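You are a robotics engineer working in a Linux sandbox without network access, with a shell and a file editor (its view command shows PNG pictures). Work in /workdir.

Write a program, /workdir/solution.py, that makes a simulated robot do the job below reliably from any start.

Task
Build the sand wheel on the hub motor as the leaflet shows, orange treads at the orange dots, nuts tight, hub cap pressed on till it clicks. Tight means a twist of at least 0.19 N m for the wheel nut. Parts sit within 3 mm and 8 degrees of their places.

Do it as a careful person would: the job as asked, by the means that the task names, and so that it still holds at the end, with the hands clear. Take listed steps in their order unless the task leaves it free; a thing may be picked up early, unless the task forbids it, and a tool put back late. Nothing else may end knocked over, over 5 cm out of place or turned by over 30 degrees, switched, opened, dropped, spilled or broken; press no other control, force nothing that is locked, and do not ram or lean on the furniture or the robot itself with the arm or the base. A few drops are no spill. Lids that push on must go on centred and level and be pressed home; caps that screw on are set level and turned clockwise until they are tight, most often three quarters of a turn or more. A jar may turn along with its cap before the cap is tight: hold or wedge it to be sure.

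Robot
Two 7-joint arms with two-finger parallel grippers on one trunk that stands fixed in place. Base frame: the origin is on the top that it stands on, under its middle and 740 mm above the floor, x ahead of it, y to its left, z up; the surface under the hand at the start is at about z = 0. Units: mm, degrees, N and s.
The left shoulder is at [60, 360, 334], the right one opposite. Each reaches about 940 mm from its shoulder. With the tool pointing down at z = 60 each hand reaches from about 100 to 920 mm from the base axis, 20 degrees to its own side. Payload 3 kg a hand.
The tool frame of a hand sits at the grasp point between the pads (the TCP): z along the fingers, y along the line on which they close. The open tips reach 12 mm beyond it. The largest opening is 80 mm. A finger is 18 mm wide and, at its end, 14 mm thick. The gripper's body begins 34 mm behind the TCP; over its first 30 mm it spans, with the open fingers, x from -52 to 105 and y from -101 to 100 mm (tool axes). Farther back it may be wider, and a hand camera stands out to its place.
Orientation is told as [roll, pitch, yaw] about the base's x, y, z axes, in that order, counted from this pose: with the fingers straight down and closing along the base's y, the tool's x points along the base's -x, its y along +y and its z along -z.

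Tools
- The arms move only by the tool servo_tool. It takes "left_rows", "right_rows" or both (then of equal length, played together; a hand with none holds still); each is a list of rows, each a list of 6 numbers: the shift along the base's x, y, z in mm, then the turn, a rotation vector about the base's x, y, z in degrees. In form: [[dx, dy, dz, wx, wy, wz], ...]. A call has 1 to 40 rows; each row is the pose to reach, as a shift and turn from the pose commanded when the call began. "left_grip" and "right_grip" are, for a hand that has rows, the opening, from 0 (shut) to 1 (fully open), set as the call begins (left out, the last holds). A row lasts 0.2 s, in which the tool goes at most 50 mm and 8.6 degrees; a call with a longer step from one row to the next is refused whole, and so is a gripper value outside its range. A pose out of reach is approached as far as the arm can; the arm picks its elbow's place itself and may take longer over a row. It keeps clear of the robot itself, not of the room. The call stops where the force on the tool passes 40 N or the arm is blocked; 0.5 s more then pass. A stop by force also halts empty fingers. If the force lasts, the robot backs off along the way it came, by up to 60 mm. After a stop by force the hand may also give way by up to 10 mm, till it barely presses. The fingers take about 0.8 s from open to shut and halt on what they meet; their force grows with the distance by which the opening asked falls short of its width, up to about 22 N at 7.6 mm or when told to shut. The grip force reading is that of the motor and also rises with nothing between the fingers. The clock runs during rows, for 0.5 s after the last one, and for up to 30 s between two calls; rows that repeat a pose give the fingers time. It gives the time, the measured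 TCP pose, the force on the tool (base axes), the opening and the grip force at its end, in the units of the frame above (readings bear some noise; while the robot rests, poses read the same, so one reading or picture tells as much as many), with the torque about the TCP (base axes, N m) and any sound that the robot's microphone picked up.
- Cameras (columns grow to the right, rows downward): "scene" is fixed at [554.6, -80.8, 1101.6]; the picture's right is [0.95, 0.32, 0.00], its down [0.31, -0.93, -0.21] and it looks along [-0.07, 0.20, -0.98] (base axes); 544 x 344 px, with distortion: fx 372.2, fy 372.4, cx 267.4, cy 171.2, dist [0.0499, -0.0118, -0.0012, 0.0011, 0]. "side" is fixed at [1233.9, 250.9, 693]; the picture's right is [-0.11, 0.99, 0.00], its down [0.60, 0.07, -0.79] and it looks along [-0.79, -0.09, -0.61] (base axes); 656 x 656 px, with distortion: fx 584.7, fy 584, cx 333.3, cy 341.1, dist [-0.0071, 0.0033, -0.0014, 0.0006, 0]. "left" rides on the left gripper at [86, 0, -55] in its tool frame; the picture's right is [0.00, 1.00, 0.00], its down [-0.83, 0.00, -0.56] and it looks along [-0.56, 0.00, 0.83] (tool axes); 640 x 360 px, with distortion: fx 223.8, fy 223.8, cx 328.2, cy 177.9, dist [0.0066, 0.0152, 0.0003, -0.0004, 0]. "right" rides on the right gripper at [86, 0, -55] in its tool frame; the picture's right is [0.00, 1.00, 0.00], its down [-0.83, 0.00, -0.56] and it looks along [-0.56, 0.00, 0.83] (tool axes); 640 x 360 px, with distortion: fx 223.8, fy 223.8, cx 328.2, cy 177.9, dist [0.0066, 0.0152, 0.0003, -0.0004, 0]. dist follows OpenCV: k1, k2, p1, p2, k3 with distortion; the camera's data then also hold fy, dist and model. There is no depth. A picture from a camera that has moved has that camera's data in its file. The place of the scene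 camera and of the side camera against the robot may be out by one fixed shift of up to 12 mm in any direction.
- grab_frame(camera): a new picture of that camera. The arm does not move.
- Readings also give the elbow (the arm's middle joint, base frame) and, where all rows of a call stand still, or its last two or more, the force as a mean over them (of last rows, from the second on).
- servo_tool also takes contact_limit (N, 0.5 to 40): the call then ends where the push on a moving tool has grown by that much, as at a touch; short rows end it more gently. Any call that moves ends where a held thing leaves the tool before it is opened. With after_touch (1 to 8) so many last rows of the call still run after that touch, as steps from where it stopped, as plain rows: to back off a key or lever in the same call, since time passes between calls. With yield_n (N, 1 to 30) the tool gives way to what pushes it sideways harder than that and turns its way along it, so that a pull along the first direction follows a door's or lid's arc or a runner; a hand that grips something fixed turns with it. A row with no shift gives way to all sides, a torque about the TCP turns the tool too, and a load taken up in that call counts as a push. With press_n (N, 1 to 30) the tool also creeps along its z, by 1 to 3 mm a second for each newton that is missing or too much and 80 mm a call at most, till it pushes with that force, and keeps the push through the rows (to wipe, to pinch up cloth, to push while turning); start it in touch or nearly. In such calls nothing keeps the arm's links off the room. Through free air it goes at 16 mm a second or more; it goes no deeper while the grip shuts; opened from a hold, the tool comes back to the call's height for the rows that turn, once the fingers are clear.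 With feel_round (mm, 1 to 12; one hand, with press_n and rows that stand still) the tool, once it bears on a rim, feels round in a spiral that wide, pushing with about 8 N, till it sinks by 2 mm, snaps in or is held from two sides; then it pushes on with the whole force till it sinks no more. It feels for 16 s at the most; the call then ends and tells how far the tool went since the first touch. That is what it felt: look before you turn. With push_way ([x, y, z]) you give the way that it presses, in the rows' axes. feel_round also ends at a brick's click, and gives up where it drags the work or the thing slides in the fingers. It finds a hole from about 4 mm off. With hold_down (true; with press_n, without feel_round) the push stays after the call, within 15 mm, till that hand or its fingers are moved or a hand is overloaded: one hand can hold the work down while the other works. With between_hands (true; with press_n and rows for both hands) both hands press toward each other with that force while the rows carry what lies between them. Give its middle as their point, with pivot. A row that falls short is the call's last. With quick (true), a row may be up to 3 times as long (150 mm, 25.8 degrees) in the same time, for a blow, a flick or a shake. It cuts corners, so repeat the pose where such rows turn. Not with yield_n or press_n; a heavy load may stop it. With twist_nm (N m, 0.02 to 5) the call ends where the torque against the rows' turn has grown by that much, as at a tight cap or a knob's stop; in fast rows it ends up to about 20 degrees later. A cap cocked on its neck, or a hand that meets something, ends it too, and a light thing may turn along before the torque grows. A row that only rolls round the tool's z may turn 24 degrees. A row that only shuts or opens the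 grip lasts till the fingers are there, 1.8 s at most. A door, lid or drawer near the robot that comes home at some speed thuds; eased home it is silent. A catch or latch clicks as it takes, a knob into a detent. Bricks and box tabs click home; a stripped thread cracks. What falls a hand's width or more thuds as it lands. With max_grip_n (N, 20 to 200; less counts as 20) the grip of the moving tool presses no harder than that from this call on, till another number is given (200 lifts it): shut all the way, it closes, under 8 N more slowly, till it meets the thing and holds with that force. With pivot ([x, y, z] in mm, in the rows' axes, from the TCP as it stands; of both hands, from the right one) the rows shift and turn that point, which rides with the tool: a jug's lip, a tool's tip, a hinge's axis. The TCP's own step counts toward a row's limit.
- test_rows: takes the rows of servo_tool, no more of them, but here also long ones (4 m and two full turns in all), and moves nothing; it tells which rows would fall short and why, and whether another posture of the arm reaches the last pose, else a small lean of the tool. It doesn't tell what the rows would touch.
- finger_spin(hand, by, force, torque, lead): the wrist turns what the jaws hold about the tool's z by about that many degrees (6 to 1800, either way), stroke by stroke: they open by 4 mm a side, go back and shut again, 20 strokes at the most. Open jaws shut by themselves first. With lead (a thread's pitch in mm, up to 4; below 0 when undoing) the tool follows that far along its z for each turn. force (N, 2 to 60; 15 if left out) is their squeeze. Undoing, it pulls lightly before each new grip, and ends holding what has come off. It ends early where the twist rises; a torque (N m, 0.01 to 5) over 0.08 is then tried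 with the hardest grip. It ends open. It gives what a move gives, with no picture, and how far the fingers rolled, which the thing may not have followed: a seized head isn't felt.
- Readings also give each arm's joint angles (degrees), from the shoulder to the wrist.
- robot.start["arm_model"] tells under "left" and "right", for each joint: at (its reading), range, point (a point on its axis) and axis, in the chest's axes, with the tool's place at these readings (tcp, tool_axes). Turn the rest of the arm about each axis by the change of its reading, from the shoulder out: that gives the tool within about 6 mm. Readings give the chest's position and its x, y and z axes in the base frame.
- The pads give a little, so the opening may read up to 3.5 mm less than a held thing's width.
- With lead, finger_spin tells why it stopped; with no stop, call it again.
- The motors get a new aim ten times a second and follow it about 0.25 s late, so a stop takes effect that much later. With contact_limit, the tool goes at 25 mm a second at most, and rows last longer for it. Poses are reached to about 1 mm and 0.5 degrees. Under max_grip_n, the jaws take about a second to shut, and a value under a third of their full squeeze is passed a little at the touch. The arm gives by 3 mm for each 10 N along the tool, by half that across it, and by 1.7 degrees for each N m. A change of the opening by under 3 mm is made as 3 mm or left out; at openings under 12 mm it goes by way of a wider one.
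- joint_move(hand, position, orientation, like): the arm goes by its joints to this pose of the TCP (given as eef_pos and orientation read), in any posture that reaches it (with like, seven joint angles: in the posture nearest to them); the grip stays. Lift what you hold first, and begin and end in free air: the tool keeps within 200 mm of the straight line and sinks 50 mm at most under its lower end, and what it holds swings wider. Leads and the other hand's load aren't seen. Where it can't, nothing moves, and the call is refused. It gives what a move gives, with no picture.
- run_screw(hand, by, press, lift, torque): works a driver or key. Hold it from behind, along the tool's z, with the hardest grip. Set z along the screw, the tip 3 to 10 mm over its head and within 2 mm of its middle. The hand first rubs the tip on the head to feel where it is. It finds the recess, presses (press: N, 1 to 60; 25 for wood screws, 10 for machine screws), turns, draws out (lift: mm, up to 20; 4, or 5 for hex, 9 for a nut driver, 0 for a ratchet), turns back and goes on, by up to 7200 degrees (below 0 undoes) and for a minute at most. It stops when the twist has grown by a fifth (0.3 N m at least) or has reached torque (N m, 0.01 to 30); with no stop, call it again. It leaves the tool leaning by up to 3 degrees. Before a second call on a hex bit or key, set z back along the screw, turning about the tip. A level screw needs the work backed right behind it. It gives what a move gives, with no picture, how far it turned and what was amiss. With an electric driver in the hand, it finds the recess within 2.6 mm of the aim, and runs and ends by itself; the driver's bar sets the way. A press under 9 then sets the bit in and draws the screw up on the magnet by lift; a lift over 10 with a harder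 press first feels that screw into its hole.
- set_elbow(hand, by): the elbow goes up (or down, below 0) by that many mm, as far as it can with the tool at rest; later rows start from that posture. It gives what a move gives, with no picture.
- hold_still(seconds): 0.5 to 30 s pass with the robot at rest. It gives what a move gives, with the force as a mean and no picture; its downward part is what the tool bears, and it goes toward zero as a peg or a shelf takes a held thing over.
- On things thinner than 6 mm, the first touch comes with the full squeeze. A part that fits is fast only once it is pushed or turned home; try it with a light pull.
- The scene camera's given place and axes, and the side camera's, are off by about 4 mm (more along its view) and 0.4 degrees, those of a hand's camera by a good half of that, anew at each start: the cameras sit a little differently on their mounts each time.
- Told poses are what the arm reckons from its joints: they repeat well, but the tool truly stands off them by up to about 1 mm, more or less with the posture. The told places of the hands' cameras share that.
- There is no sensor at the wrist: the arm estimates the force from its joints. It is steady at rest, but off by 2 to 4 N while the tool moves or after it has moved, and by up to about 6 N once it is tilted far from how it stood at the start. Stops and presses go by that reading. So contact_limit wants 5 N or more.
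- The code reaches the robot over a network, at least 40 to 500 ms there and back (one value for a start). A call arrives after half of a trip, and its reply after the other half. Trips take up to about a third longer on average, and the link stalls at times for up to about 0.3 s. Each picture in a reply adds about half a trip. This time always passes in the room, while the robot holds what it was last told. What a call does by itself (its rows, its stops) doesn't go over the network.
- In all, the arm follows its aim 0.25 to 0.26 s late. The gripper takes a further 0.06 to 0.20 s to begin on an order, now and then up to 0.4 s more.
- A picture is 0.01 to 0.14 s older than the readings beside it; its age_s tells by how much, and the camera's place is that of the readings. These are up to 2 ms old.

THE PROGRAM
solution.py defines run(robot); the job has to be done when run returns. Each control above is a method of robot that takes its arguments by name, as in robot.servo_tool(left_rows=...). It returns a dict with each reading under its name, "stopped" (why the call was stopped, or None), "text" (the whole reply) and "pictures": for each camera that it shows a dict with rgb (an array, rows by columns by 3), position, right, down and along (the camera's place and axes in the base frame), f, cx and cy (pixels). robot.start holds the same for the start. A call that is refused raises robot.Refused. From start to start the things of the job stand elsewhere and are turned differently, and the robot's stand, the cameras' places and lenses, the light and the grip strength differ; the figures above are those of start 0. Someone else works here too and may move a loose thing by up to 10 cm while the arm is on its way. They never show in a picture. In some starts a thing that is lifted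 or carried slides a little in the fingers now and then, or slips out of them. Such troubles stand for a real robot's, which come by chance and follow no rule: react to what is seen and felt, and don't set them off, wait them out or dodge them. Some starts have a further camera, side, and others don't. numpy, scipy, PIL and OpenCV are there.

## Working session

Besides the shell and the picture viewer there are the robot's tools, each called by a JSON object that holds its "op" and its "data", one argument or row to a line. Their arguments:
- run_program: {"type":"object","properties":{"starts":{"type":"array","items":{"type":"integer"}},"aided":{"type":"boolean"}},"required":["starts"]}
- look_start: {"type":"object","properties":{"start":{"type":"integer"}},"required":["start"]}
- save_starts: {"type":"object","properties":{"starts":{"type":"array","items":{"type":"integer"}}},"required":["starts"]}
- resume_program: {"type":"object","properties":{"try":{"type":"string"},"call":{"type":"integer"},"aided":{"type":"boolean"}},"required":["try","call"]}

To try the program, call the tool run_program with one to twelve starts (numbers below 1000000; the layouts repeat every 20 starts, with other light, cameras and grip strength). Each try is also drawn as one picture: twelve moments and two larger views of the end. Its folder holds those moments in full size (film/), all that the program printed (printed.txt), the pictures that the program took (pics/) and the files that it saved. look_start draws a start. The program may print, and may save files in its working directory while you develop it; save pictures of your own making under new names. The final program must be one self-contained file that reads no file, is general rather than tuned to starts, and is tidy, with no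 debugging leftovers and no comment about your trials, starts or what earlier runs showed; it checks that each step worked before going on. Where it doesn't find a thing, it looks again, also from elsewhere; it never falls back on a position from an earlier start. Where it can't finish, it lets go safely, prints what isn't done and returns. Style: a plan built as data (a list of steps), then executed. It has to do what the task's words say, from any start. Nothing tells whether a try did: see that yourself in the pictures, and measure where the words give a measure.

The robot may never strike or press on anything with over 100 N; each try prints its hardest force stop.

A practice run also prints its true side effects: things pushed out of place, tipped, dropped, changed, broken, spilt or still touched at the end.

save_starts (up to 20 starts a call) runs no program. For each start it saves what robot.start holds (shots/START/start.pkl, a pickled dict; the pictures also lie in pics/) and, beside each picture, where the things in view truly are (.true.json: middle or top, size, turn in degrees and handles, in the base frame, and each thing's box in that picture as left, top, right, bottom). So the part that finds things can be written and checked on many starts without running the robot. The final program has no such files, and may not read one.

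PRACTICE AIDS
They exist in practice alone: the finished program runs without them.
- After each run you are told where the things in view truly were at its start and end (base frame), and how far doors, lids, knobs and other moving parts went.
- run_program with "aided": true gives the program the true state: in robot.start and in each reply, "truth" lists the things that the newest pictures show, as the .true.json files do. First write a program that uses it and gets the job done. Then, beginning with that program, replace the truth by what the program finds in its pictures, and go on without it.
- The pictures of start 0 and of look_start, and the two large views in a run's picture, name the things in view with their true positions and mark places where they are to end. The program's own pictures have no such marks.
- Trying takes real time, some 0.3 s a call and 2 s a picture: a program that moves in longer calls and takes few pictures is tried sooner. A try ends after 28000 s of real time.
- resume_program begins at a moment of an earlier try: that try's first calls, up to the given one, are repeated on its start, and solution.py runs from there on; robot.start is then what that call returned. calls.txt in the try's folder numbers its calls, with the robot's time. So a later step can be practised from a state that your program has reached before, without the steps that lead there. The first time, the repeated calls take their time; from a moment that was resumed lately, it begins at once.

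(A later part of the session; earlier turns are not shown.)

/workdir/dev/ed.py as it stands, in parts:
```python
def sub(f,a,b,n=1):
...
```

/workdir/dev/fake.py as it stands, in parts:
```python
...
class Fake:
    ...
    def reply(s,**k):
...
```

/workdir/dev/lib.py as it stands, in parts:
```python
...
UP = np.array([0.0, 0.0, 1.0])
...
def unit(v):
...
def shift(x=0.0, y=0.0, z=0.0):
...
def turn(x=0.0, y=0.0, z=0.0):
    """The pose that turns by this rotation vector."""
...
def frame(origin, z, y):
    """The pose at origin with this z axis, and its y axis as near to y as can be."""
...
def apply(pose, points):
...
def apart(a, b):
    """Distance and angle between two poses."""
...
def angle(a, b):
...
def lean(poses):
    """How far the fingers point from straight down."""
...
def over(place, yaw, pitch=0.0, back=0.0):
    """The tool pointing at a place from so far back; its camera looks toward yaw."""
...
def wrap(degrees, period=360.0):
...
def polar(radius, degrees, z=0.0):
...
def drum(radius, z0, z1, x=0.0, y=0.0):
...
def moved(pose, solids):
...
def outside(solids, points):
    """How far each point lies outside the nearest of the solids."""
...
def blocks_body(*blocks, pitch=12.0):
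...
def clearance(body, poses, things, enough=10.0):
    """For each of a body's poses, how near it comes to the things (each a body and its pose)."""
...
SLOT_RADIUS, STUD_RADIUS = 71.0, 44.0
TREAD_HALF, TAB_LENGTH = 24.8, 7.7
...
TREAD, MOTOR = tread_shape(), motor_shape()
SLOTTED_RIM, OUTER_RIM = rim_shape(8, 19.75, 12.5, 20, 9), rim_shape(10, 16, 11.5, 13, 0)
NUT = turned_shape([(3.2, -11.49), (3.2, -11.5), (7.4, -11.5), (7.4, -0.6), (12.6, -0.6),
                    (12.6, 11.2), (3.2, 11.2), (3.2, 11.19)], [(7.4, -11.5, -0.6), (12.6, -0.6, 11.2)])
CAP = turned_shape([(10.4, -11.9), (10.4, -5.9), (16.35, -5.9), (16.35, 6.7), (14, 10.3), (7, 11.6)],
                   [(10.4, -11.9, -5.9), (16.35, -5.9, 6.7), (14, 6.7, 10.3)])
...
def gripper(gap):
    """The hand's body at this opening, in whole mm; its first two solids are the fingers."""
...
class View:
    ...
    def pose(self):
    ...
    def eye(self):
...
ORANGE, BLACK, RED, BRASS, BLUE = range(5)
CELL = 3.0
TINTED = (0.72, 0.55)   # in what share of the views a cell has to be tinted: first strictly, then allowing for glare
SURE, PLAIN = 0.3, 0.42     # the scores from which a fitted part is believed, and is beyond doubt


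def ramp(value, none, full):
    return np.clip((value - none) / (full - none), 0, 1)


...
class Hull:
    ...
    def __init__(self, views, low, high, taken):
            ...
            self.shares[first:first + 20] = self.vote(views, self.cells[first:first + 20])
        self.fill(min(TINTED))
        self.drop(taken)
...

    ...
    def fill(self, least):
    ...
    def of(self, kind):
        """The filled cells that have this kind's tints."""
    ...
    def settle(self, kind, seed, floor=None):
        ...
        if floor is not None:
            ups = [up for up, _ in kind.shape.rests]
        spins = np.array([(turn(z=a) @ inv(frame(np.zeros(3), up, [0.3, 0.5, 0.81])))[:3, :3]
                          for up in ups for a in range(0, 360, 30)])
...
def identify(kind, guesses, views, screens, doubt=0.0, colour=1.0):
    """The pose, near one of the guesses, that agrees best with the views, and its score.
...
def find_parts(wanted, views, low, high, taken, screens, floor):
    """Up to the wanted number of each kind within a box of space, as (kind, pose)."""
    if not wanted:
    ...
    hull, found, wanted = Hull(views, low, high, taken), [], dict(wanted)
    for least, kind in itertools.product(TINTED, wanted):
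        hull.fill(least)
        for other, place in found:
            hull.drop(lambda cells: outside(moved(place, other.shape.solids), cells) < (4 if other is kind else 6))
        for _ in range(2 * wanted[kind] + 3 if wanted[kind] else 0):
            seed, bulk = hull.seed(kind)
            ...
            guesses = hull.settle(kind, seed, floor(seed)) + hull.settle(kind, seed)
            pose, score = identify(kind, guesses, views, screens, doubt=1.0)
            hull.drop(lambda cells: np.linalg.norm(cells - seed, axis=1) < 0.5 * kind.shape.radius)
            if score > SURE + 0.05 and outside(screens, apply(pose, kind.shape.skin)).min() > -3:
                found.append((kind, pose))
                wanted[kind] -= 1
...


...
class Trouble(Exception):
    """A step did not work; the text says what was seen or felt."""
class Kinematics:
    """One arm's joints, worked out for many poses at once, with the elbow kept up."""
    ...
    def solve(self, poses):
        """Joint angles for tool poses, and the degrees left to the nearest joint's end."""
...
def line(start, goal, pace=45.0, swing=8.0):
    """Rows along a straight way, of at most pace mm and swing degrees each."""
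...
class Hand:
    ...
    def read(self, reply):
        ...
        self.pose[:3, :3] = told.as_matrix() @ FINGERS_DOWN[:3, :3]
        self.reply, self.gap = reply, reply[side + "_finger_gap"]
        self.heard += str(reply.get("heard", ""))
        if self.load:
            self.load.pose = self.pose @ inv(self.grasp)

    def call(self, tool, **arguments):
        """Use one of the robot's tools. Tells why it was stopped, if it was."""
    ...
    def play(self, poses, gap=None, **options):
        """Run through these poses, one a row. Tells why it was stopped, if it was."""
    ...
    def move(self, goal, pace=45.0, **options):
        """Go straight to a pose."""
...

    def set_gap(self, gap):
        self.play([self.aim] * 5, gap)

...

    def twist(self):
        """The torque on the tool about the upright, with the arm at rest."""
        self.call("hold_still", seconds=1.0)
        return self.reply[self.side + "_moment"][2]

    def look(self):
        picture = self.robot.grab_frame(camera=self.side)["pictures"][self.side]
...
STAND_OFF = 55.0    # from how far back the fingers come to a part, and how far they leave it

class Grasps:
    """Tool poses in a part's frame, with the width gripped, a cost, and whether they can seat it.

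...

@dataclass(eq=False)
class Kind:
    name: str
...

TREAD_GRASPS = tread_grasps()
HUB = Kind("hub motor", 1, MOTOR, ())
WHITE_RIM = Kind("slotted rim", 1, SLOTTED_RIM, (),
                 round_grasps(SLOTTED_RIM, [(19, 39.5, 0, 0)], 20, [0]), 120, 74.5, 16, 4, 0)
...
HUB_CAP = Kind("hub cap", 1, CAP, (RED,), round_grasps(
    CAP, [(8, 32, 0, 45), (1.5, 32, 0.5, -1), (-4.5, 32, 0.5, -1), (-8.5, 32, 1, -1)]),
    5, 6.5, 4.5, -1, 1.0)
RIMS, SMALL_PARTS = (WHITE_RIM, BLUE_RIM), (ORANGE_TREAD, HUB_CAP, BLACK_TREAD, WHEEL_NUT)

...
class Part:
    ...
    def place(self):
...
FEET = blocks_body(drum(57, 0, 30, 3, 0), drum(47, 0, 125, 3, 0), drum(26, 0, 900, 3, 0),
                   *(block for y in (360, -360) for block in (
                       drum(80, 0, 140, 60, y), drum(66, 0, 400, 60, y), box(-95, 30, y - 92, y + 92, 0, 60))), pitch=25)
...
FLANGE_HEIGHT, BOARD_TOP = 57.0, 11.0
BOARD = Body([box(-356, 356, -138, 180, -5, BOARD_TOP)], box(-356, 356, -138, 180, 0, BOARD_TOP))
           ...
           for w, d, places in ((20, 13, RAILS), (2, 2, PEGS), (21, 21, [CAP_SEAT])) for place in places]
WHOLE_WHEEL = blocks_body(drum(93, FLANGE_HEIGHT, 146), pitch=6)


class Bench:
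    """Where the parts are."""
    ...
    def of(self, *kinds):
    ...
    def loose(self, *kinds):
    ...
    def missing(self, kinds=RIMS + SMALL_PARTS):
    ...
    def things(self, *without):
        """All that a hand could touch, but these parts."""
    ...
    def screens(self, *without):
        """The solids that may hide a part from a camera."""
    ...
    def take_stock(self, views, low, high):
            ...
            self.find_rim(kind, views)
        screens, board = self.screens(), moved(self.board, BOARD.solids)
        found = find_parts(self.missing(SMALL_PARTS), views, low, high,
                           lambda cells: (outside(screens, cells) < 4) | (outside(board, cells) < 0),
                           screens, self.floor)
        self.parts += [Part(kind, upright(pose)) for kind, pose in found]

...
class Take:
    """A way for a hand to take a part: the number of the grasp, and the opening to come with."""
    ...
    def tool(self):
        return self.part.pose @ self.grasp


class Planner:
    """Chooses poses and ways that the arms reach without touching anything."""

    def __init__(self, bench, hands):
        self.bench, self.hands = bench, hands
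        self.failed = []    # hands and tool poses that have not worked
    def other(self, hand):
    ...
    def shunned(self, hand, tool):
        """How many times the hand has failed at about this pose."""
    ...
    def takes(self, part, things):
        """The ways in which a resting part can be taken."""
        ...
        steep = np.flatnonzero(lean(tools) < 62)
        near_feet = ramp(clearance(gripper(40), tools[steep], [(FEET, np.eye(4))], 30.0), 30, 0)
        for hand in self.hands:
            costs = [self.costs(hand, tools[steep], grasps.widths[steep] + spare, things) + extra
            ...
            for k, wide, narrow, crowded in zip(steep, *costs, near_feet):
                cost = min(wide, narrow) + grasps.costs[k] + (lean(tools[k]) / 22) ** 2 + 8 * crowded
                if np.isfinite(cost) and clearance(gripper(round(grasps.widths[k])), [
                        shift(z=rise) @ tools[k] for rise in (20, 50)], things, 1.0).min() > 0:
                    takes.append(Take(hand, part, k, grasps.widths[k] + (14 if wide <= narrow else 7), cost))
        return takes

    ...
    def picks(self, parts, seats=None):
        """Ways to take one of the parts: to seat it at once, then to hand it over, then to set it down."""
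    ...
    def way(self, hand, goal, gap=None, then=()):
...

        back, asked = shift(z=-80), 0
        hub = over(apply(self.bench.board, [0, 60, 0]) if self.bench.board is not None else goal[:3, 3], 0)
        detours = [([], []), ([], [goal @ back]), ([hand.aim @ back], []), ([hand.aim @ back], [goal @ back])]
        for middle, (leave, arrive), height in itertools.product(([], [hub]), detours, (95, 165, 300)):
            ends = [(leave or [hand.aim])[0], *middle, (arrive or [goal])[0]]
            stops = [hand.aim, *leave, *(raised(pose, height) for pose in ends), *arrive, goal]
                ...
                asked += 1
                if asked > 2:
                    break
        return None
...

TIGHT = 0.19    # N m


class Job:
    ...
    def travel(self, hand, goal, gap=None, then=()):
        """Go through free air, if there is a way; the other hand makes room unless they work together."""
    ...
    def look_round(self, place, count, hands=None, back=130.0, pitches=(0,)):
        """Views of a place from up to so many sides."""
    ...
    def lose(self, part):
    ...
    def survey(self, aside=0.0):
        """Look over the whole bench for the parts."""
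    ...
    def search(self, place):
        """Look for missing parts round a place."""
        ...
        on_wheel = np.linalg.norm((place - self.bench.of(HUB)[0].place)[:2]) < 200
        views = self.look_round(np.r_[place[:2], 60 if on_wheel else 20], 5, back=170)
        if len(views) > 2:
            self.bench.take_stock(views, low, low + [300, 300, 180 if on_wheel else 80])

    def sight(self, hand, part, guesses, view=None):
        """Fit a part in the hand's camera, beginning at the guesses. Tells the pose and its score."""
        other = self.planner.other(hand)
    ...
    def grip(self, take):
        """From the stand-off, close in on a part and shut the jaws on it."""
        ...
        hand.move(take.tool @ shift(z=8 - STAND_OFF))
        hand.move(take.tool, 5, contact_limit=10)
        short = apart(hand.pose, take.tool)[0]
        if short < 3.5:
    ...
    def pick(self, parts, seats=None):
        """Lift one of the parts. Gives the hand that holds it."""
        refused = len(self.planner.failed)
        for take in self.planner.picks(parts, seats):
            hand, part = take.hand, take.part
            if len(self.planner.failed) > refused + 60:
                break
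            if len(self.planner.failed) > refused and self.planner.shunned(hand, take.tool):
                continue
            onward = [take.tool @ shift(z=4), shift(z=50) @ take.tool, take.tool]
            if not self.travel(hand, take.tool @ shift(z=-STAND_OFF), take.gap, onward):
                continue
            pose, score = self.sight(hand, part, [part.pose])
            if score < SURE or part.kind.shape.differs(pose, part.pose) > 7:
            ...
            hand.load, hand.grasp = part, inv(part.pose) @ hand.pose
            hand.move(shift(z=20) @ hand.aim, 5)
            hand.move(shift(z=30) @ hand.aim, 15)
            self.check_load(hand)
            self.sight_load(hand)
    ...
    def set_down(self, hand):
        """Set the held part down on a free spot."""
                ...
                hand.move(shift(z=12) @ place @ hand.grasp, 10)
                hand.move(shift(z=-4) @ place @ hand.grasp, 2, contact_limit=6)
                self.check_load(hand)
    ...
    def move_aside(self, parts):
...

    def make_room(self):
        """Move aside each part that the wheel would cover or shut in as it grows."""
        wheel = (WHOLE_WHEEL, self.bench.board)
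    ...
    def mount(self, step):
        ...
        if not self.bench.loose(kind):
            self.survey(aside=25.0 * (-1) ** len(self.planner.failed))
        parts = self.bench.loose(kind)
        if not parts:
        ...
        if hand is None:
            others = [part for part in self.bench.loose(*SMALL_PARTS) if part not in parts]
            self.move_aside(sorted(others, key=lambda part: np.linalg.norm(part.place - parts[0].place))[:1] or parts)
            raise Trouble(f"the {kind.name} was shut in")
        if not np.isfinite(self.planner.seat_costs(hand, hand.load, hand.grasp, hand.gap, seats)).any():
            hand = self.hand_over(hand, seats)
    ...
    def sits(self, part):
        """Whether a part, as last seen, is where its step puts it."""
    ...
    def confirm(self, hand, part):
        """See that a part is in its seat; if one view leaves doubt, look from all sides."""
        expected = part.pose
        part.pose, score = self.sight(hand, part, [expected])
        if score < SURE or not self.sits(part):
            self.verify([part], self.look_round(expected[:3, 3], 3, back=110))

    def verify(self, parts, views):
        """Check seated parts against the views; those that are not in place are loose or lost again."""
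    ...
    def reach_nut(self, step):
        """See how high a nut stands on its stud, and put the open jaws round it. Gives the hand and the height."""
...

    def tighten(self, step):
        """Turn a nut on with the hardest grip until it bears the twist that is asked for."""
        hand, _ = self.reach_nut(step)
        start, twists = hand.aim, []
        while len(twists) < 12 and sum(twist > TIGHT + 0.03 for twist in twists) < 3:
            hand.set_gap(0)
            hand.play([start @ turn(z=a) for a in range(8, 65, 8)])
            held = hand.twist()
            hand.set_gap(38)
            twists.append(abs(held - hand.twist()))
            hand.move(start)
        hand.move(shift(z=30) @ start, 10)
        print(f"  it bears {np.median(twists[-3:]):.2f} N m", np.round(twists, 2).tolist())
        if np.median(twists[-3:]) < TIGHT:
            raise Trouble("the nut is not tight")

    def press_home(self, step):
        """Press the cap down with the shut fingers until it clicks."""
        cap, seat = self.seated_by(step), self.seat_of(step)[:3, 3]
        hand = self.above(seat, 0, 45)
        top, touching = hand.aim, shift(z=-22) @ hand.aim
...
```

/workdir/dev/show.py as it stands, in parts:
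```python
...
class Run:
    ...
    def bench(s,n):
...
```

```bash
cd /workdir; cat > dev/edge.py <<'E'
import os,sys; os.environ['OPENBLAS_NUM_THREADS']='1'
exec(open('/workdir/dev/lib.py').read())
import pickle
np.set_printoptions(precision=1,suppress=True,linewidth=200)
KINDS={k.name:k for k in (HUB,)+RIMS+SMALL_PARTS}
for n in range(20):
    L=pickle.load(open(f'/workdir/dev/lay{n}.pkl','rb'))
    print(n,L[0][1][:2,3].round(),[(k[-3:],p[:3,3].round().tolist(),round(angle(p[:3,2],UP))) for k,p in L if k in('hub cap','wheel nut') and np.hypot(p[0,3]-60,p[1,3]-360)<200])
for n in (7,17,19,3,14):
    L=pickle.load(open(f'/workdir/dev/lay{n}.pkl','rb')); b=Bench(); b.parts=[Part(KINDS[k],p) for k,p in L if k in('hub motor','hub cap')]
    b.board=b.parts[0].pose@shift(z=-57)@turn(z=-90); cap=b.of(HUB_CAP)[0]; st=pickle.load(open(f'/workdir/shots/{n}/start.pkl','rb'))
    K={s:Kinematics(st,s) for s in('left','right')}; things=[t for t in b.things(cap) if t[0] is not FEET]
    print('layout',n,cap.place.round())
    for z,back in((22,8),(25,8),(27,6),(28.5,4)):
        for pitch in(-30,-25,47,50,53,56):
            tw=np.arange(70,141,5); T=np.array([over(np.r_[cap.place[:2],z]-polar(back,t),t+(180 if pitch>0 else 0),pitch) for t in tw])
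            room=np.min([clearance(gripper(39),T@m,things) for m in(np.eye(4),shift(z=-20))],0); c=clearance(gripper(39),T,[(FEET,np.eye(4))],60.)
            m={s:K[s].solve(T)[1] for s in K}
            row=''.join((f"{'L' if m['left'][i]>5 else 'l' if m['left'][i]>0 else ' '}{'R' if m['right'][i]>5 else 'r' if m['right'][i]>0 else ' '}{c[i]:+3.0f} " if room[i]>1 else '  .   ') for i in range(len(tw)))
            if (room>1).any(): print(f' z{z:4} b{back} {pitch:3d} {row}')
E
python3 dev/edge.py | head -120
```

```text
0 [450.  10.] [('cap', [80.0, 210.0, 10.0], 0)]
1 [450.  10.] [('cap', [53.0, 194.0, 10.0], 0)]
2 [450.  10.] [('cap', [70.0, 177.0, 9.0], 0)]
3 [450.  10.] [('cap', [139.0, 248.0, 12.0], 180), ('nut', [219.0, 252.0, 12.0], 0)]
4 [450.  10.] [('cap', [128.0, 208.0, 9.0], 0)]
5 [450.  10.] []
6 [450.  10.] [('nut', [194.0, 226.0, 12.0], 0)]
7 [450.  10.] [('cap', [74.0, 233.0, 12.0], 0)]
8 [450.  10.] [('cap', [147.0, 204.0, 12.0], 13)]
9 [450.  10.] [('cap', [43.0, 161.0, 11.0], 0)]
10 [450.  10.] [('cap', [161.0, 236.0, 9.0], 0)]
11 [500.  11.] []
12 [451.  10.] [('cap', [104.0, 215.0, 9.0], 0), ('nut', [171.0, 235.0, 12.0], 0)]
13 [450.  10.] [('cap', [107.0, 228.0, 9.0], 0)]
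14 [451.  10.] [('cap', [35.0, 173.0, 12.0], 180)]
15 [450.  10.] [('cap', [76.0, 179.0, 13.0], 13)]
16 [500.  10.] [('cap', [168.0, 212.0, 10.0], 0)]
17 [451.  10.] [('cap', [81.0, 236.0, 10.0], 0), ('nut', [167.0, 251.0, 12.0], 0)]
18 [451.  10.] [('cap', [88.0, 203.0, 14.0], 14), ('nut', [159.0, 203.0, 12.0], 0)]
19 [450.  10.] [('cap', [83.0, 235.0, 13.0], 0), ('nut', [184.0, 231.0, 13.0], 89)]
layout 7 [ 74. 233.  12.]
 z  22 b8 -30    +4   +11  R+20  R+24  R+27   .     .     .     .     .     .     .     .     .     .   
 z  22 b8 -25  R +1  R +8  R+17  R+21  R+21  R+22  R+22   .     .     .     .     .     .     .     .   
 z  22 b8  47 LR-12 LR-17 L -20 L  -7 L  +1 L +13 LR+13   .     .     .     .     .     .     .     .   
 z  22 b8  50 LR-15 LR-19 L -23 L -11 L  -1   .     .     .     .     .     .     .     .     .     .   
 z  22 b8  53 LR-26 LR-26 L -24 L -16 L  -9   .     .     .     .     .     .     .     .     .     .   
 z  22 b8  56 LR-37 LR-37 L -34 L -28   .     .     .     .     .     .     .     .     .     .     .   
 z  25 b8 -30    +4   +11  R+19  R+23  R+26   .     .     .     .     .     .     .     .     .     .   
 z  25 b8 -25  R +3  R +8  R+17  R+23  R+24  R+24  R+24  R+24   .     .     .     .     .     .     .   
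 z  25 b8  47 LR-13 LR-17 L -20 L  -6 L  +1 L +13 LR+13   .     .     .     .     .     .     .     .   
 z  25 b8  50 LR-13 LR-16 L -23 L -13 L  -1 L +12 Lr+17   .     .     .     .     .     .     .     .   
 z  25 b8  53 LR-24 LR-24 L -23 L -14 L  -7   .     .     .     .     .     .     .     .     .     .   
 z  25 b8  56 LR-34 LR-34 L -32 L -25 L -16   .     .     .     .     .     .     .     .     .     .   
 z  27 b6 -30    +6    +9  R+18  R+20  R+23   .     .     .     .     .     .     .     .     .     .   
 z  27 b6 -25  R +5  R +8  R+16  R+22  R+23  R+23  R+23  R+23  R+22   .     .     .     .     .     .   
 z  27 b6  47 LR-12 LR-17 L -18 L  -5 L  +2 L +11 LR+11   .     .     .     .   lR +7   .     .   lR +9 
 z  27 b6  50 LR-11 LR-16 L -24 L -13 L  -0 L +14 Lr+15   .     .     .     .     .     .     .     .   
 z  27 b6  53 LR-22 LR-24 L -21 L -12 L  -5 L  +6 Lr+16   .     .     .     .     .     .     .     .   
 z  27 b6  56 LR-31 LR-31 L -29 L -22 L -14   .     .     .     .     .     .     .     .     .     .   
 z28.5 b4 -30    +7    +9  R+16  R+17  R+21   .     .     .     .     .     .     .     .     .     .   
 z28.5 b4 -25  R +7  R +7  R+14  R+19  R+23  R+22  R+22  R+21  R+20   .     .     .     .     .     .   
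 z28.5 b4  47 lR-12 LR-16 L -17 L  -5 L  +3 L  +9 LR +9 LR +9 LR +8 LR +6 lR +6 lR +5 lR +5 lR +6 lR +9 
 z28.5 b4  50 LR-12 LR-17 L -23 L -11 L  +0 L +12 Lr+12   .     .     .     .     .     .     .     .   
 z28.5 b4  53 LR-20 LR-23 L -20 L -11 L  -4 L  +8 Lr+15   .     .     .     .     .     .     .     .   
 z28.5 b4  56 LR-29 LR-29 L -27 L -20 L -12   .     .     .     .     .     .     .     .     .     .   
layout 17 [ 81. 236.  10.]
 z  22 b8 -30    +1   +10  R+16  R+21   .     .     .     .     .     .     .     .     .     .     .   
 z  22 b8 -25  R +0  R +7  R+14  R+19  R+20  R+21   .     .     .     .     .     .     .     .     .   
 z  22 b8  47 LR-16 LR-10 L -15 L  -1 L  +8 L  +9   .     .     .     .     .     .     .     .     .   
 z  22 b8  50 LR-17 LR-14 L -19 L  -8   .     .     .     .     .     .     .     .     .     .     .   
 z  22 b8  53 LR-21 LR-24 L -20 L -12   .     .     .     .     .     .     .     .     .     .     .   
 z  22 b8  56 LR-32 LR-35 L -28   .     .     .     .     .     .     .     .     .     .     .     .   
 z  25 b8 -30    +4   +10  R+16  R+22   .     .     .     .     .     .     .     .     .     .     .   
 z  25 b8 -25  R +3  R +7  R+14  R+21  R+23  R+23  R+23   .     .     .     .     .     .     .    R+13 
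 z  25 b8  47 LR-16 LR-10 L -15 L  +1 L  +8 L  +9   .     .     .     .     .     .     .     .     .   
 z  25 b8  50 LR-17 LR-12 L -19 L  -7 L  +5 L +15   .     .     .     .     .     .     .     .     .   
 z  25 b8  53 LR-20 LR-21 L -18 L -10   .     .     .     .     .     .     .     .     .     .     .   
 z  25 b8  56 LR-30 LR-32 L -26 L -21   .     .     .     .     .     .     .     .     .     .     .   
 z  27 b6 -30    +6    +8  R+14  R+21   .     .     .     .     .     .     .     .     .     .     .   
 z  27 b6 -25  R +4  R +5  R+13  R+19  R+21  R+22  R+23  R+23   .     .     .     .     .     .    R+12 
 z  27 b6  47 lR-14 lR -9 L -13 L  +2 L  +6 L  +8   .     .     .     .     .     .     .     .     .   
 z  27 b6  50 LR-17 LR-11 L -19 L  -7 L  +6 L +13   .     .     .     .     .     .     .     .     .   
 z  27 b6  53 LR-20 LR-20 L -19 L  -9 L  +1 L +12   .     .     .     .     .     .     .     .     .   
 z  27 b6  56 LR-27 LR-30 L -24 L -19   .     .     .     .     .     .     .     .     .     .     .   
 z28.5 b4 -30    +6    +7  R+14  R+19   .     .     .     .     .     .     .     .     .     .     .   
 z28.5 b4 -25  R +4  R +7  R+11  R+18  R+19  R+20  R+20  R+20   .     .     .     .     .     .    R+12 
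 z28.5 b4  47 lR-13 lR -8 l -11 L  +3 L  +5 L  +6 LR +8 LR +8 LR +6 lR +5 lR +5 lR +4 lR +4 lR +4 lR +5 
 z28.5 b4  50 LR-17 LR-11 L -17 L  -5 L  +6 L +10   .     .     .     .     .     .     .     .     .   
 z28.5 b4  53 LR-18 LR-19 L -20 L  -8 L  +3 L +12   .     .     .     .     .     .     .     .     .   
 z28.5 b4  56 LR-25 LR-27 L -23 L -16   .     .     .     .     .     .     .     .     .     .     .   
layout 19 [ 83. 235.  13.]
 z  22 b8 -30    +2   +11  R+17  R+24   .     .     .     .     .     .     .     .     .     .     .   
 z  22 b8 -25  R +0  R +7  R+16  R+19  R+20  R+21   .     .     .     .     .     .     .     .    R+11 
 z  22 b8  47 LR-17 LR -8 L -13 L  +1 L +10   .     .     .     .     .     .     .     .     .     .   
 z  22 b8  50 LR-20 LR-13 L -17   .     .     .     .     .     .     .     .     .     .     .     .   
 z  22 b8  53 LR-21 LR-23 L -18   .     .     .     .     .     .     .     .     .     .     .     .   
 z  22 b8  56 LR-32 Lr-34 L -28   .     .     .     .     .     .     .     .     .     .     .     .   
 z  25 b8 -30    +4   +11  R+17  R+24   .     .     .     .     .     .     .     .     .     .     .   
 z  25 b8 -25  R +3  R +7  R+16  R+22  R+23  R+24  R+24  R+25   .     .     .     .     .     .    R+14 
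 z  25 b8  47 LR-17 LR -9 L -13 L  +3 L +10   .     .     .     .     .     .     .     .     .     .   
 z  25 b8  50 LR-20 LR-12 L -17 L  -5 L  +7   .     .     .     .     .     .     .     .     .     .   
 z  25 b8  53 LR-20 LR-21 L -16   .     .     .     .     .     .     .     .     .     .     .     .   
 z  25 b8  56 LR-30 Lr-32 L -25   .     .     .     .     .     .     .     .     .     .     .     .   
 z  27 b6 -30    +5    +9  R+17  R+22   .     .     .     .     .     .     .     .     .     .     .   
 z  27 b6 -25  R +4  R +5  R+14  R+21  R+22  R+23  R+23  R+23  R+21   .     .     .     .    R+17  R+15 
 z  27 b6  47 lR-16 LR -8 L -12 L  +4 L  +8   .     .     .     .     .     .     .   lR +7   .     .   
 z  27 b6  50 LR-20 LR-11 L -16 L  -4 L  +8   .     .     .     .     .     .     .     .     .     .   
 z  27 b6  53 LR-20 LR-20 L -17 L  -8 L  +2   .     .     .     .     .     .     .     .     .     .   
 z  27 b6  56 LR-27 Lr-29 L -23   .     .     .     .     .     .     .     .     .     .     .     .   
 z28.5 b4 -30    +6    +7  R+16  R+21   .     .     .     .     .     .     .     .     .     .     .   
 z28.5 b4 -25  R +4  R +7  R+12  R+19  R+20  R+21  R+22  R+21  R+19   .     .     .     .    R+14  R+12 
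 z28.5 b4  47 lR-14 lR -8 l -10 L  +5 L  +6 L  +7 LR +9 LR +9 LR +8 LR +7 lR +6 lR +6 lR +5 lR +6 lR +6 
 z28.5 b4  50 LR-19 LR-10 L -15 L  -3 L  +9   .     .     .     .     .     .     .     .     .     .   
 z28.5 b4  53 LR-19 LR-19 L -17 L  -7 L  +4   .     .     .     .     .     .     .     .     .     .   
 z28.5 b4  56 LR-25 LR-27 L -21   .     .     .     .     .     .     .     .     .     .     .     .   
layout 3 [139. 248.  12.]
 z  22 b8 -25   .     .     .     .     .     .     .     .    R+24  R+25  R+25  R+26   .    R+26  R+26 
 z  22 b8  47   .     .     .     .     .     .     .     .     .   LR+20 LR+22 LR+22 LR+22 LR+22 LR+21 
 z  22 b8  50   .     .     .     .     .     .     .     .     .     .     .   LR+26 LR+26 LR+26 LR+24 
 z  22 b8  53   .     .     .     .     .     .     .     .     .     .     .   LR+27 LR+27 LR+27   .   
 z  25 b8 -25   .     .     .     .     .     .     .     .    R+27  R+28  R+28  R+29  R+29  R+29  R+28 
 z  25 b8  47   .     .     .     .     .     .     .     .     .   LR+20 LR+21 LR+22 LR+22 LR+22 LR+21 
 z  25 b8  50   .     .     .     .     .     .     .     .     .   LR+22 LR+23 LR+23 LR+24 LR+24 LR+22 
 z  25 b8  53   .     .     .     .     .     .     .     .     .     .     .   LR+24 LR+25 LR+25 LR+23 
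 z  25 b8  56   .     .     .     .     .     .     .     .     .     .     .   LR+30 LR+30 LR+30   .   
 z  27 b6 -25   .     .     .     .    R+20   .     .    R+26  R+28  R+29  R+29  R+29  R+30  R+30  R+28 
 z  27 b6  47   .     .     .     .   L +19   .     .     .   LR+16 LR+18 LR+18 LR+19 LR+19 LR+19 LR+18 
 z  27 b6  50   .     .     .     .     .     .     .     .     .   LR+19 LR+20 LR+20 LR+21 LR+21 LR+19 
 z  27 b6  53   .     .     .     .     .     .     .     .     .   LR+21 LR+22 LR+23 LR+23 LR+23 LR+21 
 z  27 b6  56   .     .     .     .     .     .     .     .     .     .     .   LR+30 LR+30 LR+30 LR+28 
 z28.5 b4 -25   .     .     .     .    R+18  R+19  R+22  R+24  R+26  R+27  R+28  R+29  R+30  R+30  R+27 
 z28.5 b4  47 lR +8 l  +6 l +15 L +15 L +17 LR+16 LR+13 LR+13 LR+14 LR+15 LR+16 LR+17 LR+17 LR+17 LR+15 
 z28.5 b4  50   .     .     .     .     .     .     .     .     .   LR+17 LR+17 LR+18 LR+18 LR+18 LR+17 
 z28.5 b4  53   .     .     .     .     .     .     .     .     .     .   LR+21 LR+22 LR+22 LR+22 LR+21 
 z28.5 b4  56   .     .     .     .     .     .     .     .     .     .   LR+28 LR+29 LR+29 LR+29 LR+27 
layout 14 [ 35. 173.  12.]
 z  22 b8 -30 l -21 l -23 lR-23 lr-23 lr-23 lr-19 lr-16 lR -5 lR -6   .     .     .     .     .     .   
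 z  22 b8 -25 l -19 l -11 lR-23 lR-11 lR-10 lR -8 lR -5 lR -3 lR +1 lR +1   .     .     .     .     .   
 z  22 b8  47 LR-46 LR-50 L -48 L -49 L -45 L -37 L -31 Lr-23 LR-25 LR-18 LR-13 LR-16 LR-12 LR -4 LR +4 
 z  22 b8  50 LR-49 LR-56 L -50 L -55 L -50 L -45 L -38 Lr-26 LR-28 LR-19 LR-15   .     .     .     .   
```

```bash
cd /workdir; cp -r src /tmp/src_028; cat > /tmp/e1.py <<'E'
exec(open('/workdir/dev/ed.py').read())
import re
p='/workdir/src/f_bench.py'; s=open(p).read()
a=s.index('class Grasps:'); b=s.index('@dataclass(eq=False)\nclass Kind')
s=s[:a]+'''def fan(spot, closing, width, cost, most=-1, tilts=range(0, 360, 15), depths=(0,), aside=0.0):
    """Grasps that close along one line through a spot of a part, with the fingers at each tilt round it.

    most is how far the fingers may lean when they seat the part; below 0 they can't seat it.
    depths and aside draw the hand back, so that only the tips or the corners of the pads grip."""
    start = frame(spot, -UP if abs(closing[2]) < 0.5 else polar(1, 0), closing)
    for tilt, depth in itertools.product(tilts, depths):
        pose = start @ shift(-aside * np.sign(wrap(tilt))) @ turn(y=tilt) @ shift(z=-3 - depth)
        yield pose, width, cost + (depth + aside) / 3, lean(pose) < most + 1


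class Grasps:
    """Tool poses in a part's frame, with the width gripped, a cost, and whether they can seat it."""

    def __init__(self, shape, fans):
        poses, widths, costs, seating = (np.array(column) for column in zip(*itertools.chain(*fans)))
        free = np.zeros(len(poses), bool)
        for width in set(widths):
            some = widths == width
            free[some] = clearance(gripper(round(width + 4)), poses[some], [(shape, np.eye(4))], 1.0) > 0
        self.poses, self.widths, self.costs, self.seating = poses[free], widths[free], costs[free], seating[free]


def tread_grasps():
    lines = []
    for sign in (1, -1):
        for z, cost, most in ((14, 0, 30), (0, 1, -1), (-14, 0.5, -1)):
            lines.append(((4.6, 0, z), sign * polar(1, 90), 52.2, cost + 0.5, most))
        for a, z, cost, most in ((0, 14, 0, 30), (0, -14, 0, -1), (9.5, 0, 1, -1), (8, -9, 1, -1),
                                 (8, 9, 1, -1), (-9, -17, 1.5, -1), (-9, 17, 1.5, -1)):
            lines.append((polar(76.1, a, z) - [SLOT_RADIUS, 0, 0], sign * polar(1, a), 25.8, cost, most))
        lines.append(((0, 0, -TAB_LENGTH / 2), sign * UP, 2 * TREAD_HALF + TAB_LENGTH, 3))
    return Grasps(TREAD, [fan(*one, depths=(0, 4)) for one in lines])


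def boss_grasps(shape, height, width, every):
    return Grasps(shape, [fan(height * UP, polar(1, a), width, 0, 0, [0]) for a in range(every // 2, 360, every)])


def round_grasps(shape, length, spots):
    """Grasps across a part's axis, and from end to end; a spot is a height, a width, a cost and a lean."""
    fans = [fan(np.zeros(3), sign * UP, length, 4) for sign in (1, -1)]
    for z, *rest in spots:
        fans += [fan(z * UP, polar(1, a), *rest, (*range(0, 360, 15), 52.5, 232.5)) for a in range(10, 360, 20)]
        fans += [fan(z * UP, polar(1, a), *rest, (-29, -25, 50, 151, 155, 230), aside=7.5) for a in range(0, 360, 9)]
    return Grasps(shape, fans)


'''+s[b:]
a=s.index('WHITE_RIM = Kind'); b=s.index('RIMS, SMALL_PARTS =')
s=s[:a]+'''NUT_GRASPS = round_grasps(NUT, 22.7, [(11, 25, 0, 15), (5.3, 25, 0.5, -1), (-11, 14.8, 0.5, -1), (-14, 14.8, 1, -1)])
CAP_GRASPS = round_grasps(CAP, 23.5, [(8, 32, 0, 45), (1.5, 32, 0.5, -1), (-4.5, 32, 0.5, -1), (-8, 32, 1, -1)])

HUB = Kind("hub motor", 1, MOTOR, ())
WHITE_RIM = Kind("slotted rim", 1, SLOTTED_RIM, (), boss_grasps(SLOTTED_RIM, 19, 39.5, 20), 120, 74.5, 16, 4, 0)
BLUE_RIM = Kind("outer rim", 1, OUTER_RIM, (BLUE,), boss_grasps(OUTER_RIM, 12.5, 32.5, 30), 120, 22, 5, -3, 0)
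ORANGE_TREAD = Kind("orange tread", 3, TREAD, (ORANGE,), TREAD_GRASPS, 360, TAB_LENGTH, 4.2, -2, 0)
BLACK_TREAD = Kind("black tread", 6, TREAD, (BLACK,), TREAD_GRASPS, 360, TAB_LENGTH, 4.2, -2, 0)
WHEEL_NUT = Kind("wheel nut", 3, NUT, (BLACK, BRASS), NUT_GRASPS, 30, 10, 9, 3, 6.5)
HUB_CAP = Kind("hub cap", 1, CAP, (RED,), CAP_GRASPS, 5, 6.5, 4.5, -1, 1.0)
'''+s[b:]
s=s.replace('''TREAD_GRASPS = tread_grasps()
HUB = Kind("hub motor", 1, MOTOR, ())
''','TREAD_GRASPS = tread_grasps()\n')
open(p,'w').write(s)
sub('src/f_bench.py','''        screens, board = self.screens(), moved(self.board, BOARD.solids)
        found = find_parts(self.missing(SMALL_PARTS), views, low, high,
                           lambda cells: (outside(screens, cells) < 4) | (outside(board, cells) < 0),
                           screens, self.floor)
''','''        screens, below = self.screens(), [BOARD] if self.loose(WHITE_RIM) else [BOARD, UNDER_WHEEL]
        below = moved(self.board, np.concatenate([body.solids for body in below]))
        found = find_parts(self.missing(SMALL_PARTS), views, low, high,
                           lambda cells: (outside(screens, cells) < 4) | (outside(below, cells) < 0),
                           screens, self.floor)
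''')
sub('src/f_bench.py','WHOLE_WHEEL = blocks_body(drum(93, FLANGE_HEIGHT, 146), pitch=6)\n','WHOLE_WHEEL = blocks_body(drum(93, FLANGE_HEIGHT, 146), pitch=6)\nUNDER_WHEEL = blocks_body(drum(96, 0, FLANGE_HEIGHT + 6))\n')
sub('src/d_find.py','''TINTED = (0.72, 0.55)   # in what share of the views a cell has to be tinted: first strictly, then allowing for glare
SURE, PLAIN = 0.3, 0.42     # the scores from which a fitted part is believed, and is beyond doubt
''','''SURE, PLAIN = 0.3, 0.42     # the scores from which a fitted part is believed, and is beyond doubt

# The rounds of a search, each allowing for more glare: in what share of the views a cell has to be
# tinted, how much the tints count in a score, and the score that a nut or the cap needs.
ROUNDS = ((0.72, 1.0, PLAIN), (0.55, 1.0, SURE + 0.05), (0.38, 0.5, SURE + 0.07))
''')
sub('src/d_find.py','self.fill(min(TINTED))','self.fill(ROUNDS[-1][0])')
sub('src/d_find.py','for least, kind in itertools.product(TINTED, wanted):\n        hull.fill(least)','for (least, colour, needed), kind in itertools.product(ROUNDS, wanted):\n        if not wanted[kind]:\n            continue\n        hull.fill(least)')
sub('src/d_find.py','range(2 * wanted[kind] + 3 if wanted[kind] else 0)','range(2 * wanted[kind] + 3)')
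sub('src/d_find.py','identify(kind, guesses, views, screens, doubt=1.0)','identify(kind, guesses, views, screens, 1.0, colour)')
sub('src/d_find.py','''            if score > SURE + 0.05 and outside(screens, apply(pose, kind.shape.skin)).min() > -3:
''','''            enough = score > (needed if kind.shape.round_part else SURE + 0.05)
            if enough and outside(screens, apply(pose, kind.shape.skin)).min() > -3:
''')
sub('src/d_find.py','''            ups = [up for up, _ in kind.shape.rests]
''','''            ups = [up for up, _ in kind.shape.rests] + kind.shape.round_part * [(0.9, 0, 0.44)]
''')
# planner
sub('src/g_plan.py','''        return self.part.pose @ self.grasp

''','''        return self.part.pose @ self.grasp

    def lift(self, tool):
        """The two poses by which the part is lifted; a small one leaves the way the fingers came."""
        first = shift(z=20) @ tool
        return [first, first @ shift(z=-30) if self.part.kind.shape in (NUT, CAP) else shift(z=30) @ first]

''')
sub('src/g_plan.py','''        near_feet = ramp(clearance(gripper(40), tools[steep], [(FEET, np.eye(4))], 30.0), 30, 0)
''','''        near_feet = ramp(clearance(gripper(40), tools[steep], [(FEET, np.eye(4))], 30.0), 30, 5)
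''')
sub('src/g_plan.py','''                cost = min(wide, narrow) + grasps.costs[k] + (lean(tools[k]) / 22) ** 2 + 8 * crowded
                if np.isfinite(cost) and clearance(gripper(round(grasps.widths[k])), [
                        shift(z=rise) @ tools[k] for rise in (20, 50)], things, 1.0).min() > 0:
                    takes.append(Take(hand, part, k, grasps.widths[k] + (14 if wide <= narrow else 7), cost))
''','''                cost = min(wide, narrow) + grasps.costs[k] + (lean(tools[k]) / 22) ** 2 + 14 * crowded
                take = Take(hand, part, k, grasps.widths[k] + (14 if wide <= narrow else 7), cost)
                if cost < np.inf and clearance(gripper(round(take.width)), take.lift(tools[k]), things, 1.0).min() > 0:
                    takes.append(take)
''')
sub('src/g_plan.py','''        back, asked = shift(z=-80), 0
        hub = over(apply(self.bench.board, [0, 60, 0]) if self.bench.board is not None else goal[:3, 3], 0)
        detours = [([], []), ([], [goal @ back]), ([hand.aim @ back], []), ([hand.aim @ back], [goal @ back])]
        for middle, (leave, arrive), height in itertools.product(([], [hub]), detours, (95, 165, 300)):
''','''        def exits(pose):
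            """Ways to leave a pose, or to come to it. Beside the robot's own feet, the first leads away from them."""
            cramped = clearance(gripper(40), pose, [(FEET, np.eye(4))], 60.0)[0] < 60
            inward = shift(*(90 * unit((hub - pose)[:2, 3])), 25) @ pose
            return int(cramped) * [[inward]] + [[], [pose @ shift(z=-80)]]

        hub = over(apply(self.bench.board, [0, 60, 0]) if self.bench.board is not None else goal[:3, 3], 0)
        detours, asked = list(itertools.product(exits(hand.aim), exits(goal))), 0
        routes = list(itertools.product(([], [hub]), detours, (95, 165, 300)))
        if len(detours) > 4:
            routes.sort(key=lambda route: (len(route[0]), route[2]))
        for middle, (leave, arrive), height in routes:
''')
sub('src/g_plan.py','''                if asked > 2:
''','''                if asked == len(detours) // 2 + 1:
''')
# job
sub('src/h_job.py','''        hand.move(take.tool, 5, contact_limit=10)
''','''        hand.feel_toward(take.tool, 5, 10)
''')
sub('src/h_job.py','hand.move(shift(z=-4) @ place @ hand.grasp, 2, contact_limit=6)','hand.feel_toward(shift(z=-4) @ place @ hand.grasp, 2, 6, 9)')
sub('src/e_arm.py','''    def set_gap(self, gap):
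''','''    def feel_toward(self, goal, pace, force, near=3.5):
        """Go toward a pose until something is touched. The force is only estimated, so an early touch is felt twice."""
        if self.move(goal, pace, contact_limit=force) and apart(self.pose, goal)[0] > near:
            self.move(goal, 2, contact_limit=force)

    def set_gap(self, gap):
''')
sub('src/e_arm.py','''    def twist(self):
        """The torque on the tool about the upright, with the arm at rest."""
        self.call("hold_still", seconds=1.0)
        return self.reply[self.side + "_moment"][2]

''','')
sub('src/e_arm.py','''        self.reply, self.gap = reply, reply[side + "_finger_gap"]
''','''        self.reply, self.gap = reply, reply[side + "_finger_gap"]
        self.twist = reply[side + "_moment"][2]
''')
sub('src/h_job.py','''        refused = len(self.planner.failed)
        for take in self.planner.picks(parts, seats):
            hand, part = take.hand, take.part
            if len(self.planner.failed) > refused + 60:
                break
            if len(self.planner.failed) > refused and self.planner.shunned(hand, take.tool):
                continue
            onward = [take.tool @ shift(z=4), shift(z=50) @ take.tool, take.tool]
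            if not self.travel(hand, take.tool @ shift(z=-STAND_OFF), take.gap, onward):
                continue
''','''        refused, put_off = [], []
        for take in itertools.chain(self.planner.picks(parts, seats), put_off):
            hand, part = take.hand, take.part
            if take in refused or len(refused) > 80:
                continue
            if refused and take not in put_off and self.planner.shunned(hand, take.tool):
                put_off.append(take)
                continue
            onward = [take.tool @ shift(z=2), *take.lift(take.tool), take.tool]
            if not self.travel(hand, take.tool @ shift(z=-STAND_OFF), take.gap, onward):
                refused.append(take)
                continue
''')
sub('src/h_job.py','''            hand.move(shift(z=20) @ hand.aim, 5)
            hand.move(shift(z=30) @ hand.aim, 15)
''','''            for pose, pace in zip(take.lift(hand.aim), (5, 15)):
                hand.move(pose, pace)
''')
sub('src/h_job.py','''        views = self.look_round(np.r_[place[:2], 60 if on_wheel else 20], 5, back=170)
''','''        views = self.look_round(np.r_[place[:2], 60 if on_wheel else 20], 6, back=170, pitches=(-18, 0))
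''')
sub('src/h_job.py','''    def sight(self, hand, part, guesses, view=None):
''','''    def hunt(self, kind):
        """Look for a part that has gone missing: over the bench anew, then on the table all round it."""
        self.survey(aside=25.0 * (-1) ** len(self.planner.failed))
        for x, y in OUTSKIRTS:
            if not self.bench.loose(kind):
                self.search(apply(self.bench.board, [x, y, 0]))

    def sight(self, hand, part, guesses, view=None):
''')
sub('src/h_job.py','''            self.survey(aside=25.0 * (-1) ** len(self.planner.failed))
        parts =''','''            self.hunt(kind)
        parts =''')
sub('src/h_job.py','''
TIGHT = 0.19''','''OUTSKIRTS = [(-220, 320), (30, 320), (280, 320), (-330, 100), (0, 0), (400, 80), (380, -180), (-300, -120)]

TIGHT = 0.19''')
sub('src/h_job.py','''            others = [part for part in self.bench.loose(*SMALL_PARTS) if part not in parts]
            self.move_aside(sorted(others, key=lambda part: np.linalg.norm(part.place - parts[0].place))[:1] or parts)
            raise Trouble(f"the {kind.name} was shut in")
''','''            self.free(parts)
            raise Trouble(f"no hand could take the {kind.name} at {parts[0].place.round()}")
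''')
sub('src/h_job.py','''    def make_room(self):
''','''    def free(self, parts):
        """For parts that no hand can take: move a neighbour aside, or else have them looked at anew."""
        others = [other for other in self.bench.loose(*SMALL_PARTS) if other not in parts
                  and min(np.linalg.norm(other.place - part.place) for part in parts) < 140]
        hand = self.pick(others)
        if hand:
            self.set_down(hand)
        else:
            self.lose(parts[0])

    def make_room(self):
''')
sub('src/h_job.py','''        expected = part.pose
        part.pose, score = self.sight(hand, part, [expected])
        if score < SURE or not self.sits(part):
            self.verify(''','''        expected = part.pose
        part.pose, score = self.sight(hand, part, [expected])
        if score < SURE or not self.sits(part):
            part.pose = expected
            self.verify(''')
p='/workdir/src/h_job.py'; s=open(p).read()
a=s.index('    def tighten(self'); b=s.index('    def press_home')
s=s[:a]+'''    def tighten(self, step):
        """Turn a nut on with the hardest grip, stroke by stroke, until it bears the twist that is asked for.

        The twist is the wrist's reading at a stroke's end, less the reading once the jaws are open."""
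        hand, _ = self.reach_nut(step)
        start, twists, tight = hand.aim, [], False
        while len(twists) < 20 and not tight:
            hand.set_gap(0)
            hand.play(line(start, start @ turn(z=24), swing=4))
            held = hand.twist
            hand.set_gap(38)
            twists.append(held - hand.twist)
            hand.move(start)
            tight = len(twists) > 6 and np.mean(twists[-5:]) > TIGHT
        hand.move(shift(z=30) @ start, 10)
        print(f"  it bears {np.mean(twists[-5:]):.2f} N m")
        if not tight:
            raise Trouble("the nut is not tight")

'''+s[b:]
open(p,'w').write(s)
E
python3 /tmp/e1.py && bash dev/build.sh && cat dev/ev.py && sed -n 60,90p dev/fake.py; python3 -c "
import time;t=time.time();exec(open('dev/lib.py').read());print(time.time()-t,[len(k.grasps.poses) for k in RIMS+SMALL_PARTS])"
```

```text
# ev.py N ... : run the finder on the survey datasets
import sys; args=sys.argv[1:]; sys.argv=['x']; exec(open('/workdir/dev/show.py').read())
import time,re
cv2.setNumThreads(1); np.set_printoptions(precision=1)
def terr(kind,pose,truth):
    c=apply(pose,[3.6,0,-3.85] if kind.shape is TREAD else [0,0,{'slotted rim':6,'outer rim':1.5,'hub motor':14}.get(kind.name,0)])
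    T=[t for t in truth if t['name']==kind.name]
    if not T: return 99,0,None
    t=min(T,key=lambda t:np.linalg.norm(c-t['centre'])); return np.linalg.norm(c-t['centre']),angle(pose[:3,2],UP)-t['tilt'],t
def dataset(n):
    R=Run(glob.glob(f'/workdir/runs/02[12]_start{n}')[0].split('/')[-1])
    ns=eval(re.search(r'stock \d+ views (\[.*\])',open(R.dir+'/log.txt').read()).group(1))
    views=[R.view(k) for k in ns]; b=R.bench(ns[0])
    truth=list({(t['name'],tuple(t['centre'])):t for v in views for t in v.truth if t['name'] in KINDS}.values())
    return R,views,b,truth
for n in args:
    R,views,b,truth=dataset(int(n)); t0=time.time()
    b.take_stock(views,np.array([0,-140,1.5]),np.array([930,340,75])); t0=time.time()-t0; out=[]; seen=[]; low={}
    for p in b.loose():
        e,a,t=terr(p.kind,p.pose,truth); sc=identify(p.kind,[p.pose],views,b.screens(p))[1]
        if e>2.5 or abs(a)>5: out.append(f'WRONG {p.kind.name} {p.place.round()} e{e:.1f} a{a:.0f} sc{sc:.2f}')
        else: seen.append(t['centre']); low[p.kind.name[0:2]]=min(low.get(p.kind.name[0:2],1),round(float(sc),2))
    if b.missing(): out+=[f"MISS {t['name']} {t['centre']} t{t['tilt']}" for t in truth if t['name']!='hub motor' and min(np.linalg.norm(np.subtract(t['centre'],c)) for c in seen)>3]
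    print(n,f'{t0:.0f}s',*[f'{k}{v}' for k,v in low.items()],*out,flush=True)
    pickle.dump([(p.kind.name,p.pose) for p in b.parts],open(f'/workdir/dev/lay{int(n)%20}.pkl','wb'))
            try: job.tidy_up(); step.action(job,step); break
            except Trouble as t: notes.append('TROUBLE '+str(t))
        odd=len(notes)>1 or time.time()-t1>6 or len(job.planner.failed)>f0
        if verbose or odd: out.append(f"{step.words}: {' '.join(notes)} [{time.time()-t1:.0f}s fails {len(job.planner.failed)-f0}]")
        if sum('TROUBLE' in x for x in notes)>2: break
    print(f'== {n}: cpu {time.time()-t0:.0f}s sim {R.t:.0f}s calls {R.n} tests {R.tests}\n  '+'\n  '.join(out),flush=True)
for n in sys.argv[1:]: go(int(n.rstrip('v')),n.endswith('v'))
1.8745861053466797 [18, 12, 632, 2880, 632, 2036]
```

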